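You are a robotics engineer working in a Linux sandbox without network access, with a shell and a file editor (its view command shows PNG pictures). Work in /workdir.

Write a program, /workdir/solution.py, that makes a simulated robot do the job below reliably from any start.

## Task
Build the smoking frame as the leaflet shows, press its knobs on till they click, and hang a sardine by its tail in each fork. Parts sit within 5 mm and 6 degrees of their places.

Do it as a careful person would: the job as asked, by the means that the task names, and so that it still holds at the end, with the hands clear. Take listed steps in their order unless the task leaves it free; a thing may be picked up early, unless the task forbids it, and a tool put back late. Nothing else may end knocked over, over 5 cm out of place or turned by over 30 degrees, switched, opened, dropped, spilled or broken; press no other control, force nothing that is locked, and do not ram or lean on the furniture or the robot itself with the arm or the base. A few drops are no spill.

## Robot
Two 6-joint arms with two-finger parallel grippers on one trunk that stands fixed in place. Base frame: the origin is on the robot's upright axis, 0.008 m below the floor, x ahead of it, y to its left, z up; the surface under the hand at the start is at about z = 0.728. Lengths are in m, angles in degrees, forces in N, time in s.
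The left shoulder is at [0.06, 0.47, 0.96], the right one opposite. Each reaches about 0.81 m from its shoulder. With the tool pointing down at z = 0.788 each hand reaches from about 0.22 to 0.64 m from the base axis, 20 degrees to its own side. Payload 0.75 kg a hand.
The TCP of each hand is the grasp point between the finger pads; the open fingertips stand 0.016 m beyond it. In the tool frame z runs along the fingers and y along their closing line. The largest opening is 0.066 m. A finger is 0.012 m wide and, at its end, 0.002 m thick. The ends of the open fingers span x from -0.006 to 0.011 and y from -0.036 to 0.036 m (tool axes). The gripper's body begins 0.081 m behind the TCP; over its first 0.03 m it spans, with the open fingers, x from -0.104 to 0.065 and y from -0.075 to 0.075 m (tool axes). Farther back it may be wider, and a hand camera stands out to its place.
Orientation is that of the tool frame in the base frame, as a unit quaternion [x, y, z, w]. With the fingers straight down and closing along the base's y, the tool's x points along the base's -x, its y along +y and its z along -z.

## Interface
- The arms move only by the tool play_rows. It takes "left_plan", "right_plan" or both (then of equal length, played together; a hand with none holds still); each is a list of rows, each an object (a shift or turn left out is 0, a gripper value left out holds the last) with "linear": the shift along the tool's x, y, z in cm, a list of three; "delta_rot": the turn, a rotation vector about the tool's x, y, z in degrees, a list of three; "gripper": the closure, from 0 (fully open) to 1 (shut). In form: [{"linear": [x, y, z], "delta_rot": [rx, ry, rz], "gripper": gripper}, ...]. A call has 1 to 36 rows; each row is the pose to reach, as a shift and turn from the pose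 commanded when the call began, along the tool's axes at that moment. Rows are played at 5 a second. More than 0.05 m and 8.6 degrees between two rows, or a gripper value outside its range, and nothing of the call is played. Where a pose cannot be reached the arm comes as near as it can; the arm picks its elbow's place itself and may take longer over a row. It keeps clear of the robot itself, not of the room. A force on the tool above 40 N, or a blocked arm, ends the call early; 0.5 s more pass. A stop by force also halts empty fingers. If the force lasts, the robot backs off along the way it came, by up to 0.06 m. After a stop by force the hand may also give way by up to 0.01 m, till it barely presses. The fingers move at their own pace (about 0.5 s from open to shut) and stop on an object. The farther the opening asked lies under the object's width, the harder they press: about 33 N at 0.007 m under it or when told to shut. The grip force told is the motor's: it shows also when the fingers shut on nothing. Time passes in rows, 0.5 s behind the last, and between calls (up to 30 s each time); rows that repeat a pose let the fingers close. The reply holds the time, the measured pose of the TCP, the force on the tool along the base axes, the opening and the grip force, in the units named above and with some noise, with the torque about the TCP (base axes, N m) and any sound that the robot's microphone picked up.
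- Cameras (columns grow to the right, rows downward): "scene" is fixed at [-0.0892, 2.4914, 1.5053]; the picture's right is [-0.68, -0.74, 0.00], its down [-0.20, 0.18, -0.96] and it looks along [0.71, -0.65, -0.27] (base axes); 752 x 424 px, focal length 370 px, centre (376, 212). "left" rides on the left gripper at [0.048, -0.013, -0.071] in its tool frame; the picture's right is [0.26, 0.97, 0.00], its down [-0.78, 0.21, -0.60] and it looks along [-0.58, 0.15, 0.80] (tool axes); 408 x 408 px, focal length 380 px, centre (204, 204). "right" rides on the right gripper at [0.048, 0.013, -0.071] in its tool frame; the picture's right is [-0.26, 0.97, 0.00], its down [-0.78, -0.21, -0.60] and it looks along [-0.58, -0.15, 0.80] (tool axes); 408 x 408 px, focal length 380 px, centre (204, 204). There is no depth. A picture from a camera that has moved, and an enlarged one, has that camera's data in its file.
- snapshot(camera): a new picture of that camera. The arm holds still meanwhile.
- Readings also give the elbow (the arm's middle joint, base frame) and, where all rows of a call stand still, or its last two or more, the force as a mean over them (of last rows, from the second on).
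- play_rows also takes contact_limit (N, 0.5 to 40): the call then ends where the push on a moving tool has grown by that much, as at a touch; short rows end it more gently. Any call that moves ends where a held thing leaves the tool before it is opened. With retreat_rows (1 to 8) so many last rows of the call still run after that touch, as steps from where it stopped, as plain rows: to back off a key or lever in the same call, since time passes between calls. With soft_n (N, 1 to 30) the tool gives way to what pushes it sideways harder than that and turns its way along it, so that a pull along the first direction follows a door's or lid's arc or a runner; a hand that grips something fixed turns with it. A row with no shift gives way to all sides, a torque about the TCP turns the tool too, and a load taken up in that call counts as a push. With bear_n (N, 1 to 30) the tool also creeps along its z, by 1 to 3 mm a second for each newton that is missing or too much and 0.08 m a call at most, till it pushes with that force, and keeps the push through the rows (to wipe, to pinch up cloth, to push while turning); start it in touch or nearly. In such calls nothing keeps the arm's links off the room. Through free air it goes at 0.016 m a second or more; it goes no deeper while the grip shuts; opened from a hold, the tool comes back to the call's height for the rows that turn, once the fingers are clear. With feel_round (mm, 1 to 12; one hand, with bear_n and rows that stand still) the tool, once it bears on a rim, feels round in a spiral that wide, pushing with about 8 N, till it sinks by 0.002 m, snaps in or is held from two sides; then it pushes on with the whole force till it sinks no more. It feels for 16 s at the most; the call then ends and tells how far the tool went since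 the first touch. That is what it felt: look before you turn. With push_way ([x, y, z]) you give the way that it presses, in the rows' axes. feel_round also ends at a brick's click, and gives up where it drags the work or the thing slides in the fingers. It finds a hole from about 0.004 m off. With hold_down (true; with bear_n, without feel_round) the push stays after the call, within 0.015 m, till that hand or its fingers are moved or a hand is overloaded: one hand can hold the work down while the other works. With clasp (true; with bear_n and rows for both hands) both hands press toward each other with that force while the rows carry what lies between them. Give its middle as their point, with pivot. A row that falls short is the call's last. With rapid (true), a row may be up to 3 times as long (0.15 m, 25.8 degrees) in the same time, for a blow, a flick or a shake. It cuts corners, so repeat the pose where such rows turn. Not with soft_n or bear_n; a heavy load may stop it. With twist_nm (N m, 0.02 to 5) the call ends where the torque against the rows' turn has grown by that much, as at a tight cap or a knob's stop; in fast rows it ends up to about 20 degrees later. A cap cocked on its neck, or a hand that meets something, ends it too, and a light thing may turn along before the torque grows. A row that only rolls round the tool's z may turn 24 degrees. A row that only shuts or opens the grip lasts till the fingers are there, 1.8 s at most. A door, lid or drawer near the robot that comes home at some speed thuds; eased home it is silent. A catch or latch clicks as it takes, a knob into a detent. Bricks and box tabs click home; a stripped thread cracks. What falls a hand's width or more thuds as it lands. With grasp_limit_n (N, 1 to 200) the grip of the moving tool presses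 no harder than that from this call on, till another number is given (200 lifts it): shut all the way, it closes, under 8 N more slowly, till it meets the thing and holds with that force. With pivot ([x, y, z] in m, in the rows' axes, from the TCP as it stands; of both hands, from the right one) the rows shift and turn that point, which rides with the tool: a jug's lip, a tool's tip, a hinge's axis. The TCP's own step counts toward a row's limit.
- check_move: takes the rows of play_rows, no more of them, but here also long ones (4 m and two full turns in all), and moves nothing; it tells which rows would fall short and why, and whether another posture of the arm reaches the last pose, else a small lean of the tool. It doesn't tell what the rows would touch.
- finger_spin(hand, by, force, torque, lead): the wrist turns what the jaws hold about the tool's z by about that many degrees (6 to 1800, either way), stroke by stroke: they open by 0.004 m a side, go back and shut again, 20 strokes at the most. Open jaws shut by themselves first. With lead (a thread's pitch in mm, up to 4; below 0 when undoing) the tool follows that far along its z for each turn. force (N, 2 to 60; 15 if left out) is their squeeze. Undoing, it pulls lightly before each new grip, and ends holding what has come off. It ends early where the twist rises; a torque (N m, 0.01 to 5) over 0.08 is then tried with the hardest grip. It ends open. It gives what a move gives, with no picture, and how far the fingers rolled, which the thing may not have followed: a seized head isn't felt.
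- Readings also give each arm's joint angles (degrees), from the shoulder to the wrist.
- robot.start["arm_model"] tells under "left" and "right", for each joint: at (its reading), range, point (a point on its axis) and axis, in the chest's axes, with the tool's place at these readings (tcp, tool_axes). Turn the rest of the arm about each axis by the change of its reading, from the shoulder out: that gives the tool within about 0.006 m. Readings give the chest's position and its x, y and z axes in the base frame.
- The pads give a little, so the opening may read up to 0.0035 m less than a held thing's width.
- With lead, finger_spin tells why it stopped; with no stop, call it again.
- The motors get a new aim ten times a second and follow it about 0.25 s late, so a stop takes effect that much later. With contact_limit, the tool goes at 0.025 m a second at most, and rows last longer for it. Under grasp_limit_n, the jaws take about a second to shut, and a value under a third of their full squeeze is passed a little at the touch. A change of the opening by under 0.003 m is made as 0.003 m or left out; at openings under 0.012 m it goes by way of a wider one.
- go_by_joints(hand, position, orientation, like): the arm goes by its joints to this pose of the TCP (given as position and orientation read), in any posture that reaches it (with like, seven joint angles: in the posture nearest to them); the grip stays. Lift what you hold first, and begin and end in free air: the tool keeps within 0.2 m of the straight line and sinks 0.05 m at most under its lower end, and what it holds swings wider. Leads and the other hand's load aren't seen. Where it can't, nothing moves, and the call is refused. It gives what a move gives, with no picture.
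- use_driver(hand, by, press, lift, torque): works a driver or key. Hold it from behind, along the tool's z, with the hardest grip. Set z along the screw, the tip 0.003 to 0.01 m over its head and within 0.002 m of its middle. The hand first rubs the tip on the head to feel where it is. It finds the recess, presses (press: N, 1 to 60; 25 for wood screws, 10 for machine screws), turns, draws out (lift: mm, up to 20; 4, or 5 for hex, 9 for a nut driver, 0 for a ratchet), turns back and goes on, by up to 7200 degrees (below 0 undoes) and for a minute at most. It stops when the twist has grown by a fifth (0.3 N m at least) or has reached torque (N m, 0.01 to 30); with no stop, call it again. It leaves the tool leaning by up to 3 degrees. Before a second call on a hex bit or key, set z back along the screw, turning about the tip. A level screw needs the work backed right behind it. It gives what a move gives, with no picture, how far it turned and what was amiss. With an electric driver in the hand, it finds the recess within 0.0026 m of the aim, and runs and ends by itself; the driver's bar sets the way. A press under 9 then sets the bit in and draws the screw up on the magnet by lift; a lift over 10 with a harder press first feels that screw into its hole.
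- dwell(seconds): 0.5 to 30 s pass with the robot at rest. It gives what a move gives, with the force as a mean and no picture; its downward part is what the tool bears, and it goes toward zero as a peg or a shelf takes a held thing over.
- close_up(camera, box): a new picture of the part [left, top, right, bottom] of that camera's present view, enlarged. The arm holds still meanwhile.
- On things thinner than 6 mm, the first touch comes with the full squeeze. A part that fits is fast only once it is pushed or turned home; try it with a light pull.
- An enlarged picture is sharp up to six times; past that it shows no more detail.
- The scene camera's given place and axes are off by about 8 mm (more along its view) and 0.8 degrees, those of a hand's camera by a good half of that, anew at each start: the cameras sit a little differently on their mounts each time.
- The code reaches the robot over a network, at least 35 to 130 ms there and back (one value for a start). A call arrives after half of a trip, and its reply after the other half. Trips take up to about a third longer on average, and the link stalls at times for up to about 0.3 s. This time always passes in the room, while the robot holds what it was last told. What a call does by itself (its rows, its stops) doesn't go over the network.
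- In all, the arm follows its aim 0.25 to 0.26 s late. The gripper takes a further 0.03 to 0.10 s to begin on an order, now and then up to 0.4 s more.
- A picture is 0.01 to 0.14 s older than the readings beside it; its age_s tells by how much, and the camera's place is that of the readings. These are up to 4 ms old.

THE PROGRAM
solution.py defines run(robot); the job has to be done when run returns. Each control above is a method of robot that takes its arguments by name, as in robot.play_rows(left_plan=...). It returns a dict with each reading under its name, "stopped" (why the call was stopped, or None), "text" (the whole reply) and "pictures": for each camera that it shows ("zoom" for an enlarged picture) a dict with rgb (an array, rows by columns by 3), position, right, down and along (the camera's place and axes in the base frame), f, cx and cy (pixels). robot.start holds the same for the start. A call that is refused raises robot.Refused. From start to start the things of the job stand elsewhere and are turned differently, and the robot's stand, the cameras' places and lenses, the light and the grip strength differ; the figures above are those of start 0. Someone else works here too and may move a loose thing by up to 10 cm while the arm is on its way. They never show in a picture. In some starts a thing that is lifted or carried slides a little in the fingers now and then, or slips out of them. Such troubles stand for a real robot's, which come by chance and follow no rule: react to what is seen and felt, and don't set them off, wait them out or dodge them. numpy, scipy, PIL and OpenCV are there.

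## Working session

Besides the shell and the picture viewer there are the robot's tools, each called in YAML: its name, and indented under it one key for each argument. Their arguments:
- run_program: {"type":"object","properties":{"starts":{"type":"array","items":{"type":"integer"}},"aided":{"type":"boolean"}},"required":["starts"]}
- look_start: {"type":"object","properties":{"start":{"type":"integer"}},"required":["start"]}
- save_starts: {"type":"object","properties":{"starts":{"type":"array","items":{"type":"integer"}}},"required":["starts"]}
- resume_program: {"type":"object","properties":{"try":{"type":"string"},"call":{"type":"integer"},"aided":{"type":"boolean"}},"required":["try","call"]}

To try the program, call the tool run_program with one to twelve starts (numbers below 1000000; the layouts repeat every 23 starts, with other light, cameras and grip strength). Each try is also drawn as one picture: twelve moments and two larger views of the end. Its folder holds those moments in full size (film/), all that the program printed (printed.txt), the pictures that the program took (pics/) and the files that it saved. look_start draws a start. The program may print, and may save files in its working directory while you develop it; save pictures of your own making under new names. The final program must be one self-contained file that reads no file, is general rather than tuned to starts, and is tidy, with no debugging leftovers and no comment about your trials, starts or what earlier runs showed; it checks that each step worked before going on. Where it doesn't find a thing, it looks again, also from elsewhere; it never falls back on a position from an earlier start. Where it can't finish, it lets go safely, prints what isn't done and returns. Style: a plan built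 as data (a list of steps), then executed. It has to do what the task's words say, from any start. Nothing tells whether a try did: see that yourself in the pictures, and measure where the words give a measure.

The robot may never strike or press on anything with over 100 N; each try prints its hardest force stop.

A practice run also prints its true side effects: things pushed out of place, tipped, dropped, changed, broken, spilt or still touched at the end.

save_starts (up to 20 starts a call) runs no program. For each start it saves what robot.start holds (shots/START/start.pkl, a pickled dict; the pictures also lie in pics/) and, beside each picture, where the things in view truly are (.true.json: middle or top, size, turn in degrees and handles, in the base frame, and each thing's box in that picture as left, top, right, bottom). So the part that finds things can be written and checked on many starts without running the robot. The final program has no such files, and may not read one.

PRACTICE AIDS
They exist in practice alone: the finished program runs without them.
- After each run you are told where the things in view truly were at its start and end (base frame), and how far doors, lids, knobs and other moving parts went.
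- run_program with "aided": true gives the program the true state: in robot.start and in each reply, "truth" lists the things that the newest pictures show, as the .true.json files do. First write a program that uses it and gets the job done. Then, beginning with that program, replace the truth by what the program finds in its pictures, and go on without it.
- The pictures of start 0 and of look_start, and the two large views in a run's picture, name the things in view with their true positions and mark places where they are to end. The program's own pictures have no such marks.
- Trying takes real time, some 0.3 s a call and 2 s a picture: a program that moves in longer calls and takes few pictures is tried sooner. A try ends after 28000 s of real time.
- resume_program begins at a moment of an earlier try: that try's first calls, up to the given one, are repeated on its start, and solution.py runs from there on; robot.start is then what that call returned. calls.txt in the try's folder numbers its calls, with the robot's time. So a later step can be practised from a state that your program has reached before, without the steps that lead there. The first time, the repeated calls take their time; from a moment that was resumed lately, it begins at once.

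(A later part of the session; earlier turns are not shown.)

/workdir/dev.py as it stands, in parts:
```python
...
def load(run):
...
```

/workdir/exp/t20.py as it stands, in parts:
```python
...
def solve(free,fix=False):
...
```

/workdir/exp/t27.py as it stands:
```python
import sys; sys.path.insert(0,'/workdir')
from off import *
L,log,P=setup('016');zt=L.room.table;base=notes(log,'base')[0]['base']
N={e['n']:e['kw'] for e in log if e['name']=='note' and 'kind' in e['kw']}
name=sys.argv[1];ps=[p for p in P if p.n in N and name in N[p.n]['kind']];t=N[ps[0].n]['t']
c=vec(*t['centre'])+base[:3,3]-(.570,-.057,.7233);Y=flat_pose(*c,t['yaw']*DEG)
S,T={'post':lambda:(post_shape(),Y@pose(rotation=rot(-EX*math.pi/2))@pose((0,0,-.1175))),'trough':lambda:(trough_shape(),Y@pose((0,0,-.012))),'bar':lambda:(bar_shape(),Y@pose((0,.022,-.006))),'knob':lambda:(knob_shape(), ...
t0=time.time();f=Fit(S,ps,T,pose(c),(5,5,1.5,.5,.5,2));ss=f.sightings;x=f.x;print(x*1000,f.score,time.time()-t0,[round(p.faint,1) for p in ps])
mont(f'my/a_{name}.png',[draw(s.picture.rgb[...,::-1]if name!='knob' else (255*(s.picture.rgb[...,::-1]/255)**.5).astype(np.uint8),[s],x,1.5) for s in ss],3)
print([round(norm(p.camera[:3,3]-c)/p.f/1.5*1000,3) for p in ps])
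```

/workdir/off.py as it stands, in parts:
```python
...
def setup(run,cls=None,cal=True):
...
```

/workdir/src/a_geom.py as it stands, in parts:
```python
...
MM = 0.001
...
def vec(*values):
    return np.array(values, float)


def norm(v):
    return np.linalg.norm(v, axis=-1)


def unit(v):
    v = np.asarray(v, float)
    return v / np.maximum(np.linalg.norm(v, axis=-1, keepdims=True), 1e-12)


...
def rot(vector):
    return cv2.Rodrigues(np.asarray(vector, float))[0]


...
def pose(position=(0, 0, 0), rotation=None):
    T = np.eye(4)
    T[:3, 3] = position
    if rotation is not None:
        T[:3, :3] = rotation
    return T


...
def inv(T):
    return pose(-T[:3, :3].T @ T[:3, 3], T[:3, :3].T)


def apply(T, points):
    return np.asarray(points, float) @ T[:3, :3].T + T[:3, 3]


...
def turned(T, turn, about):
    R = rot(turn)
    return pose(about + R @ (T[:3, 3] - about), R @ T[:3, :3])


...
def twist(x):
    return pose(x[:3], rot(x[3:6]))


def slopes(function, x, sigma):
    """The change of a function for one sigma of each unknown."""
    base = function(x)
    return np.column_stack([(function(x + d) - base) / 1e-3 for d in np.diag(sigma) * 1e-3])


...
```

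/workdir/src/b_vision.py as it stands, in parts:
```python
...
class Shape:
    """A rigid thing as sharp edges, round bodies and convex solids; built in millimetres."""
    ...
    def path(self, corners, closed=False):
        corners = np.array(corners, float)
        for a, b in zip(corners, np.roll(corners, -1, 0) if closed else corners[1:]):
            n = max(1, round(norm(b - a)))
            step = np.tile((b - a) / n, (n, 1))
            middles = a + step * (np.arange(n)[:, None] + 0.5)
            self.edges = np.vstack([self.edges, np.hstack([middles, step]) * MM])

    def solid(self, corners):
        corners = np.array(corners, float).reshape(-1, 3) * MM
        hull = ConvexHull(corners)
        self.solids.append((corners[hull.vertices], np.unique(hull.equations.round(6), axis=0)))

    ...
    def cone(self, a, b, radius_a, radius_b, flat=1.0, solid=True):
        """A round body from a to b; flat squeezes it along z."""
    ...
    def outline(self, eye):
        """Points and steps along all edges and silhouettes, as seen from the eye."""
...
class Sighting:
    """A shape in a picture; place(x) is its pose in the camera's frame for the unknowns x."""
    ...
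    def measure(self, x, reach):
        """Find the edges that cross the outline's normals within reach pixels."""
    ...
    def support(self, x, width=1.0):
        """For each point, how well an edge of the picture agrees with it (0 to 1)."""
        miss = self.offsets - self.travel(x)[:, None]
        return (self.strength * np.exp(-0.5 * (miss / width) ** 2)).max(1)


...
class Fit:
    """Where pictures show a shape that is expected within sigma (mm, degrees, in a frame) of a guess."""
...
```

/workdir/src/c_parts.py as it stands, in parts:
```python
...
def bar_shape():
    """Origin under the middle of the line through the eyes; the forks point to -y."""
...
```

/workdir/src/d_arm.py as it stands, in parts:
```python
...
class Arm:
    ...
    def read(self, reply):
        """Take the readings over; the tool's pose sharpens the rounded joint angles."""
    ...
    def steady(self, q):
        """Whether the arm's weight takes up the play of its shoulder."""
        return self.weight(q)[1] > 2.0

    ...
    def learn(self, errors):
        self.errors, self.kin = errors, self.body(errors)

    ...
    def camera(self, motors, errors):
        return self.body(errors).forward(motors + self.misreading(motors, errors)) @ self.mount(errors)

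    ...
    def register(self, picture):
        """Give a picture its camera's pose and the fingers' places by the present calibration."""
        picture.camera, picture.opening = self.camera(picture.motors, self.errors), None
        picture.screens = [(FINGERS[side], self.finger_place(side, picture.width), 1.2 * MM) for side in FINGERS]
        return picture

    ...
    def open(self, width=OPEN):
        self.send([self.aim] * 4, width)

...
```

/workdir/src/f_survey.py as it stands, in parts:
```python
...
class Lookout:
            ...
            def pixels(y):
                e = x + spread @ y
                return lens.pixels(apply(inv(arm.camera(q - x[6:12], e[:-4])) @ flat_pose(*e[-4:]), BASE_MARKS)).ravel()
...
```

View /workdir/my/a.png

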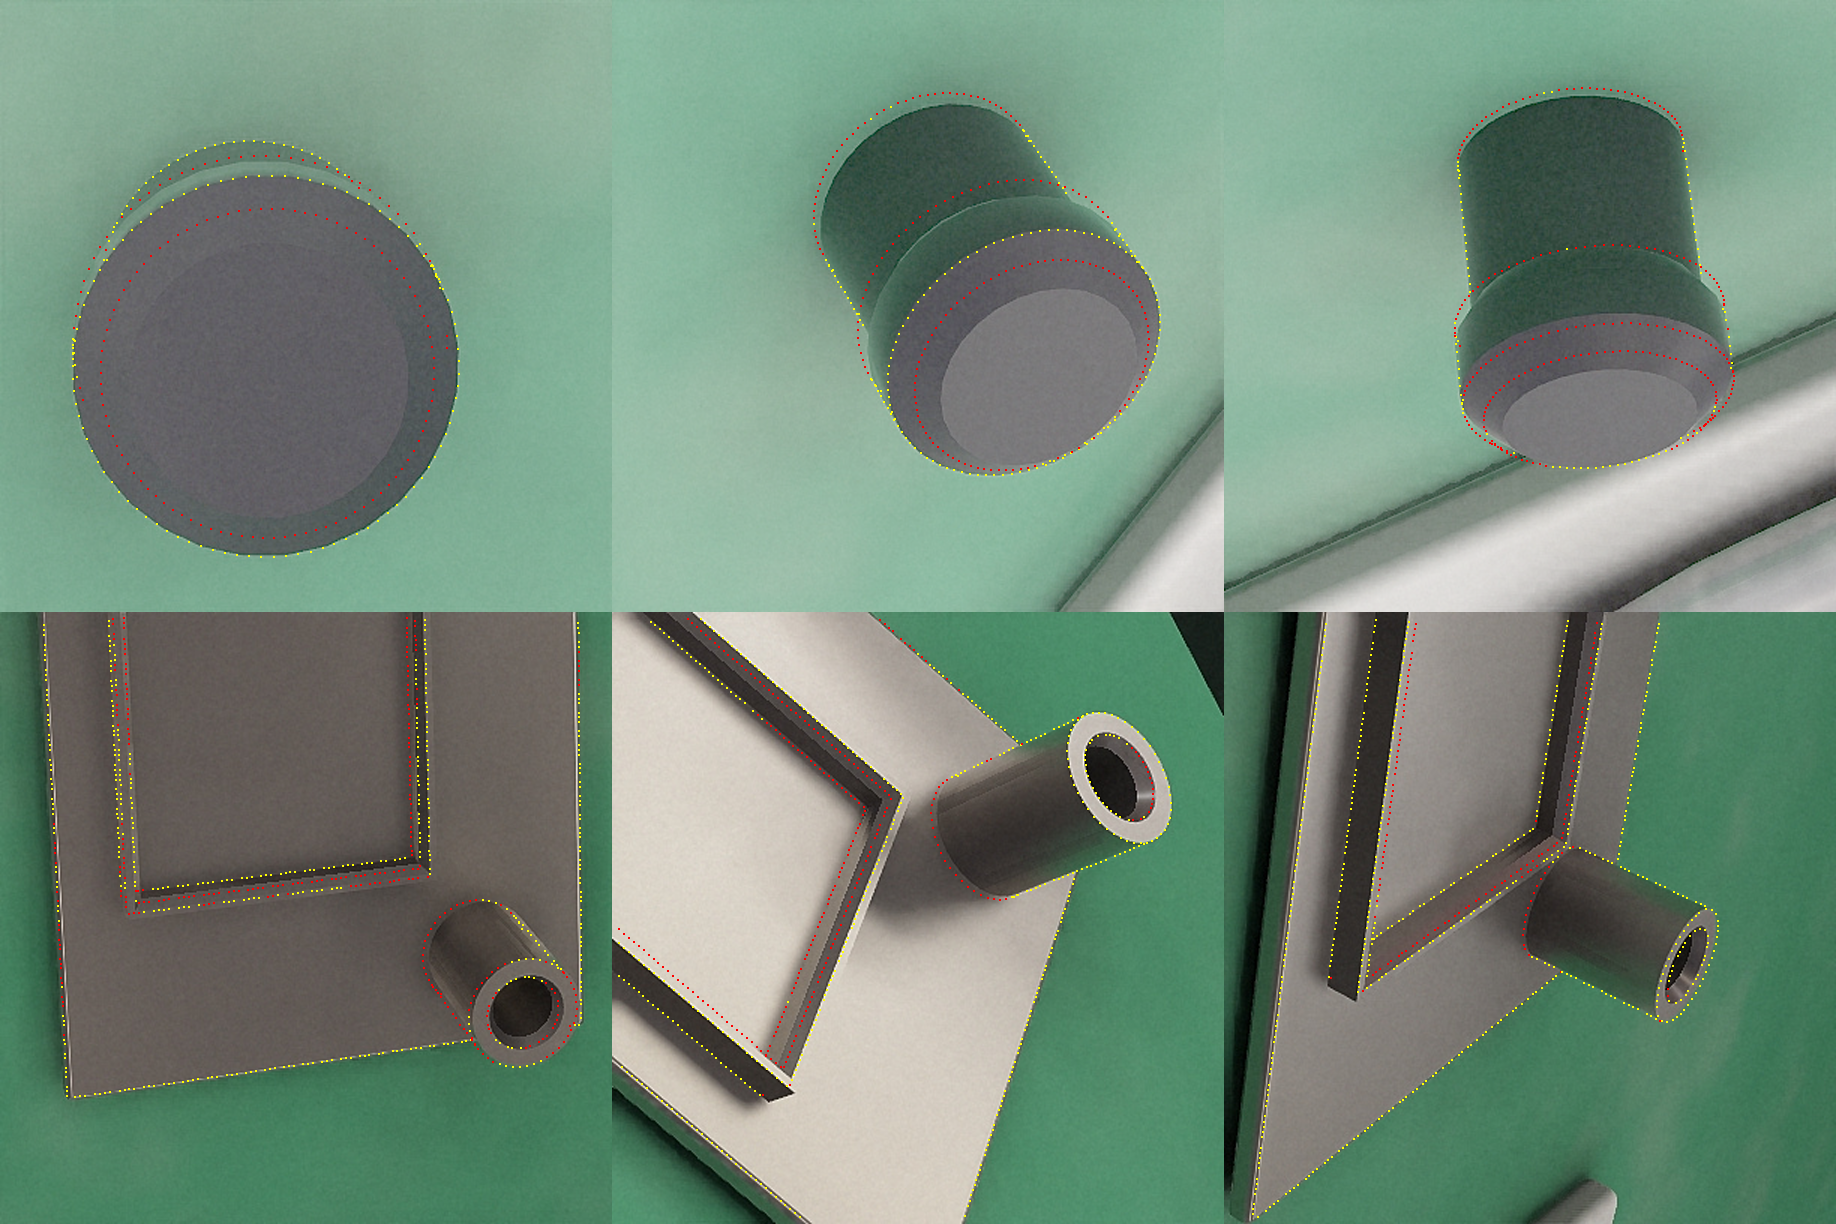

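View /workdir/my/a_bar.png

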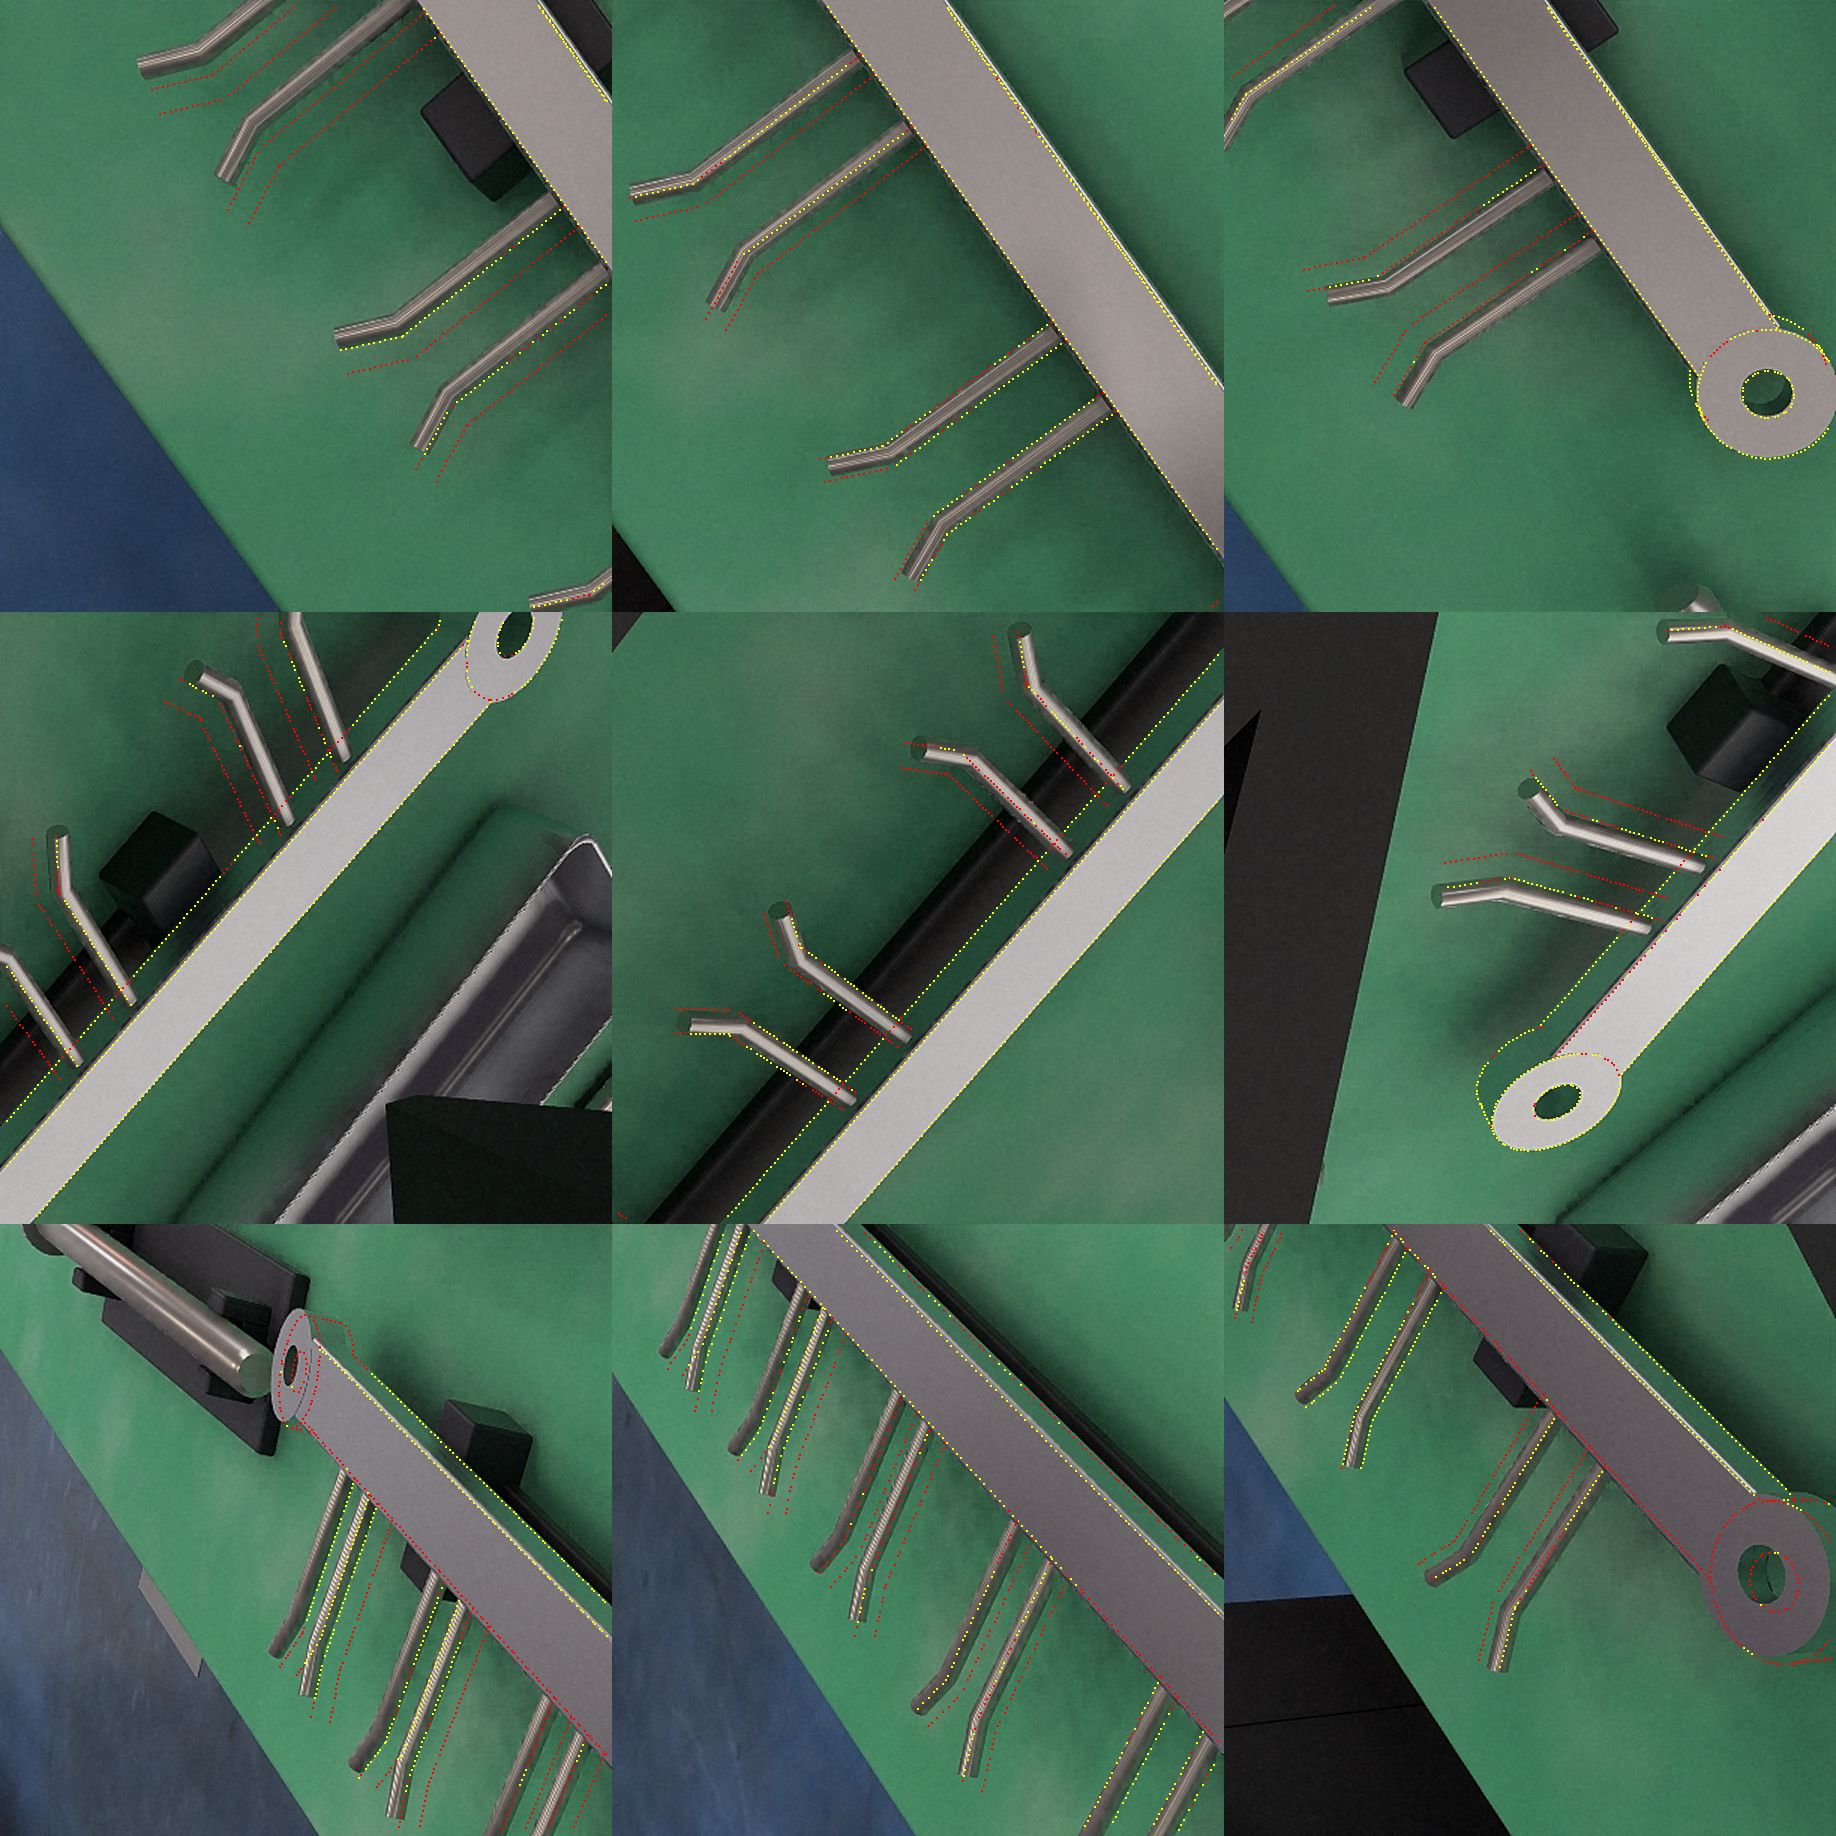

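View /workdir/my/a_sardine.png

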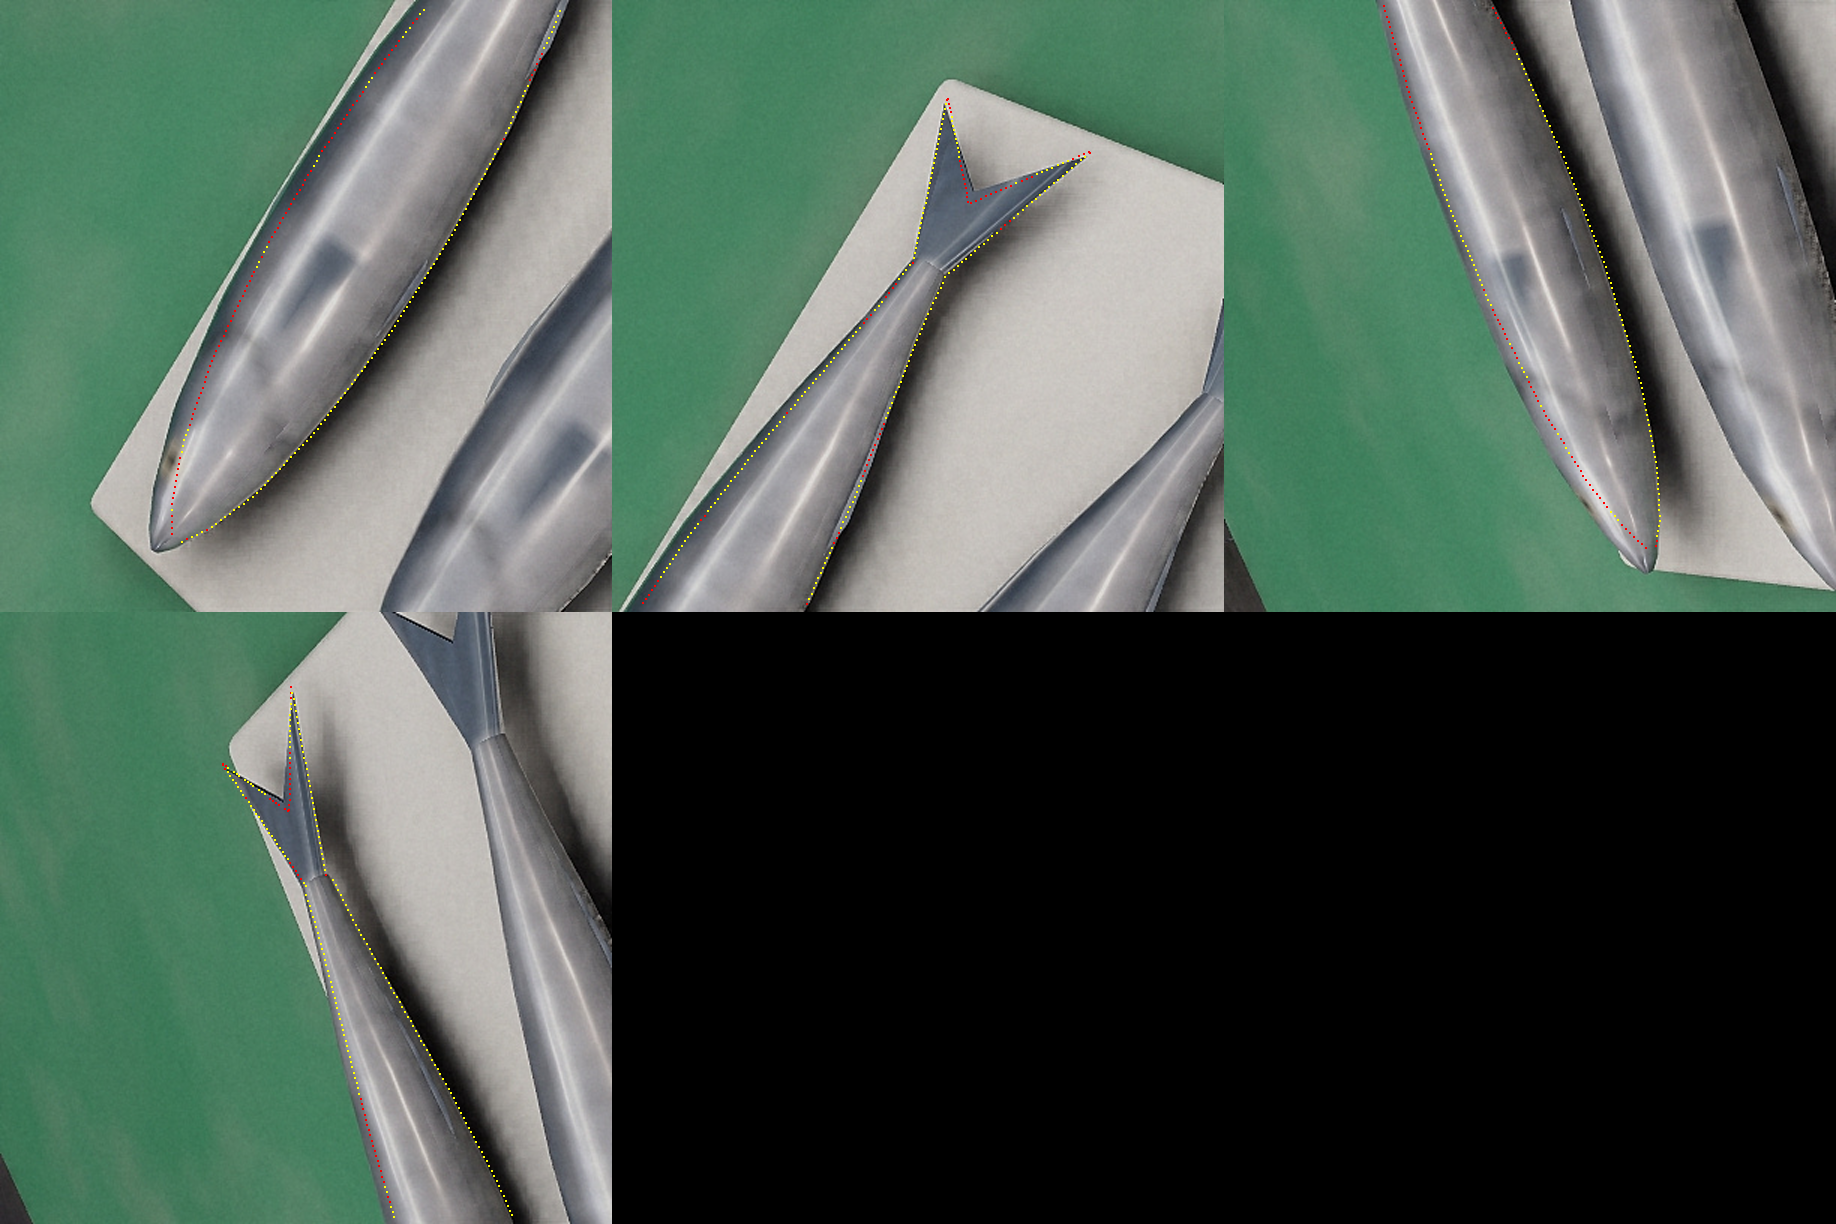

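```bash
cd /workdir && cat > exp/t29.py <<'E'
exec(open('exp/t27.py').read().split('t0=time')[0])
def knob(g):
    s=Shape();s.turned([(g[0],0),(g[0],g[1]),(14,g[2]),(14,g[3]),(g[4],31)],rings=range(5));return s
XS=[-93.5,-88,-78,-62,-44,-26,-8,12,32,48,63]
def sardine(g):
    s=Shape();G=list(zip(XS[:-1]+[g[11]],g[:11]))
    for (a,ra),(b,rb) in zip(G,G[1:]): s.cone((a,0,0),(b,0,0),ra,rb,flat=0.53,solid=False)
    s.path([(g[11],g[10],0),(93.5,g[12],0),(g[13],0,0),(93.5,-g[12],0),(g[11],-g[10],0)]);return s
def bar(g):
    s=bar_shape();s.rounds=s.rounds[:16]
    for x,side in itertools.product((np.arange(6)-2.5)*g[0],(1,-1)):
        s.cone((x+side*g[1],-8,g[2]),(x+side*g[1],-g[3],g[4]),g[5],g[5],solid=False);s.cone((x+side*g[1],-g[3],g[4]),(x+side*g[6],-55,g[7]),g[5],g[5],solid=False)
    return s
def post(g):
    s=Shape();s.turned([(g[0],0),(6,g[1]),(6,g[2]-4),(10,g[2]-4),(10,g[2]),(4,g[2]),(4,235-g[3]),(g[4],235)],rings=(0,3,4,7));return s
def base_(g):
    s=Shape();s.path([(x*g[0],y*g[1],7) for x,y in((-1,-1),(1,-1),(1,1),(-1,1))],closed=True)
    s.turned([(g[2],7),(g[2],g[3]),(g[4],g[3])],rings=range(3),at=(190,g[5]))
    for hx,hy,z in((g[6],g[7],7),(g[8],g[9],g[10])): s.path([(86+x*hx,g[11]+y*hy,z) for x,y in((-1,-1),(1,-1),(1,1),(-1,1))],closed=True)
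    return s
mk,g={'knob':(knob,[12,19,21,27,10]),'sardine':(sardine,[1.2,5.5,10.5,15,17.5,18,17,14,10,6.8,3.8,63,17.5,79]),'bar':(bar,[58,7.3,4.5,45,7.5,1.8,12.2,9]),'post':(post,[4.6,1.5,211,5,1.5]),'base':(base_,[209.6,54.6,11,37,7.5,31,82,29,84,31,13,-11])}[name]
g=vec(*g);f=Fit(mk(g),ps,T,pose(c),(3,3,1.5,.5,.5,2));T=f.pose;n=len(g)
cams=sorted({tuple(p.camera[:3,3].round(2)) for p in ps});ci=[cams.index(tuple(p.camera[:3,3].round(2))) for p in ps]
y=np.r_[g,np.zeros(6+2*len(cams))]
def plc(y,k): return pose(rotation=rot(np.r_[y[n+6+2*ci[k]:n+8+2*ci[k]]*.002,0]))@inv(ps[k].camera)@T@twist(y[n:n+6]*np.repeat((MM,.01),3))
from scipy.spatial import cKDTree
for w in(6,4,3,2,1.5,1.2):
    sh=mk(y[:n]);ss=[Sighting(p,sh,lambda x,k=k:plc(y,k)) for k,p in enumerate(ps)]
    for s in ss:s.measure(None,int(2.5*w+2))
    def trav(z):
        sh=mk(z[:n]);out=[]
        for k,s in enumerate(ss):
            M=plc(z,k);X,D=sh.outline(inv(M)[:3,3]);j=cKDTree(np.c_[X,unit(D)*.002]).query(np.c_[s.points,s.d])[1]
            out.append(((s.picture.pixels(apply(M,X[j]))-s.at)*s.normal).sum(1))
        return np.concatenate(out)
    for k,s in enumerate(ss):
        X,D=sh.outline(inv(plc(y,k))[:3,3]);s.d=unit(D[cKDTree(X).query(s.points)[1]])*.002
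    J=slopes(trav,y,np.ones(len(y)));off=np.vstack([s.offsets for s in ss]);st=np.vstack([s.strength for s in ss]);d=np.zeros(len(y));J[np.abs(J).max(1)>60]=0
    for _ in range(5):
        m=off-(J@d)[:,None];o=st*np.exp(-.5*(m/w)**2);o/=o.sum(1,keepdims=True)+.15
        d+=np.linalg.solve(J.T@(J*o.sum(1)[:,None])+10*np.eye(len(y)),J.T@(o*m).sum(1)-10*(y+d-np.r_[g,np.zeros(len(y)-n)]))
    y=y+d
print(name,y[:n].round(2),y[n:].round(1),np.mean(np.concatenate([s.support(None,1.5) for s in ss])))
E
for n in post knob sardine bar base; do python3 exp/t29.py $n; done
```

```text
post [  4.91   1.73 209.82   4.4    1.6 ] [ 0.2 -1.1  0.6  0.1  0.1 -0.   0.4  0.6 -0.2  0.5  0.9 -1.1] 0.8568138744910123
knob [12.02 18.03 20.89 26.97 10.  ] [-0.   0.  -0.  -0.   0.   0.   0.5 -0.4 -0.3  0.7 -0.   0.2] 0.819234624959447
sardine [ 1.99  6.7  11.33 15.11 17.3  17.66 17.09 14.84 10.93  7.22  3.31 63.36 17.29 79.95] [-0.3 -0.4  0.2  0.1  0.8  1.1  0.   0.4  0.1 -0.5] 0.8159044682529507
bar [57.8   7.44  4.48 43.28  8.81  0.01 13.08 10.69] [-0.3 -0.6  1.5  0.7  0.2  0.2  1.7 -0.9  1.2  1.   1.7  1.3] 0.8130240995755426
base [208.89  54.09  11.    36.33   7.62  32.01  83.19  30.25  82.59  31.13  13.61 -11.47] [ 0.4 -0.6  0.3  0.3 -0.1  0.3 -0.6  0.1 -0.5  0.2  0.5 -0.6] 0.8613720949246805
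```

```bash
cd /workdir && python3 - <<'E'
s=open('exp/t29.py').read()
a=s.index('def base_');b=s.index('mk,g=')
s=s[:a]+'''def base_(g):
    s=Shape();s.path([(x*g[0],y*g[1],7) for x,y in((-1,-1),(1,-1),(1,1),(-1,1))],closed=True)
    for sd in(1,-1):
        s.turned([(g[2],7),(g[2],g[3]),(g[4],g[3])],rings=range(3),at=(sd*190,g[5]))
        lo=[np.array([(sd*g[12]+x*hx,g[11]+y*hy,z) for x,y in((-1,-1),(1,-1),(1,1),(-1,1))]) for hx,hy,z in((g[6],g[7],7),(g[8],g[9],g[10]),(g[13],g[14],7))]
        for l in lo:s.path(l,closed=True)
        for k in range(4): s.solid([l[j] for l in lo for j in(k-1,k)])
    return s
if len(sys.argv)>2:
    L,log,P=setup(sys.argv[2]);E,T=pickle.load(open(f'my/cal_{sys.argv[2]}.pkl','rb'));c=T[:3,3]
    for a in L.arms: e=E[a.side];a.learn(np.r_[e[:16],e[20:]])
    ps=sorted([p.arm.register(p) for p in P[4:] if p.arm.steady(p.motors)],key=lambda p:norm(p.camera[:3,3]-c))[:24]
'''+s[b:]
s=s.replace("84,31,13,-11]","84,31,13,-11,86,83.5,30.5]").replace("for w in(6,4,3,2,1.5,1.2)","for w in((3,2,1.5,1.2,1.2) if len(sys.argv)<3 else (1.2,.9,.7))")
open('exp/t29.py','w').write(s)
E
python3 exp/t29.py base & python3 exp/t29.py base 014_start1; wait; python3 exp/t29.py base 014_start8
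```

```text
base [208.93  53.96  11.    36.21   7.61  32.08  81.93  29.04  83.53  30.88  12.86 -10.57  85.54  83.58  31.08] [ 0.5 -0.8  0.6  0.5  0.2  0.5 -0.5  0.2 -0.3  0.2  0.5 -0.2] 0.8597998300959144
base [209.56  54.42  10.76  36.49   6.97  31.95  82.15  29.75  84.32  30.73  12.94 -10.83  85.8   84.07  30.41] [-0.  -0.3  0.2  0.2 -0.   0.  -0.   0.  -0.2  0.3 -0.2  0.1 -0.4 -0.1 -0.2 -0.1  0.   0.1  0.   0.2  0.   0.   0.1 -0.2  0.2  0.  -0.4 -0.  -0.5 -0.  -0.2  0.2  0.4  0.1  0.1  0.4  0.2  0.1  0.6 -0.2  0.2 -0.3 -0.
 -0.   0.3  0.2  0.   0.2  0.1 -0.2  0.5  0.   0.3 -0. ] 0.8915521001622639
base [209.5   54.47  10.77  36.5    7.07  32.    82.07  29.47  83.61  30.84  12.61 -10.51  86.04  83.69  30.94] [ 0.  -0.3  0.   0.1 -0.  -0.   0.  -0.  -0.3  0.   0.   0.   0.2 -0.  -0.7  0.2 -0.9 -0.2  0.5 -1.9 -0.  -0.2 -0.1 -0.6 -0.3  0.3  0.3 -0.2 -0.4 -0.4  0.1 -0.1  0.   0.3  0.5  0.3  0.3  0.4 -0.2 -0.5  0.3  0.5  0.1
 -0.1  0.2 -0.4  0.3  0.3 -0.5 -0.  -0.1 -0.2 -0.2 -0.1] 0.9188645910566304
```

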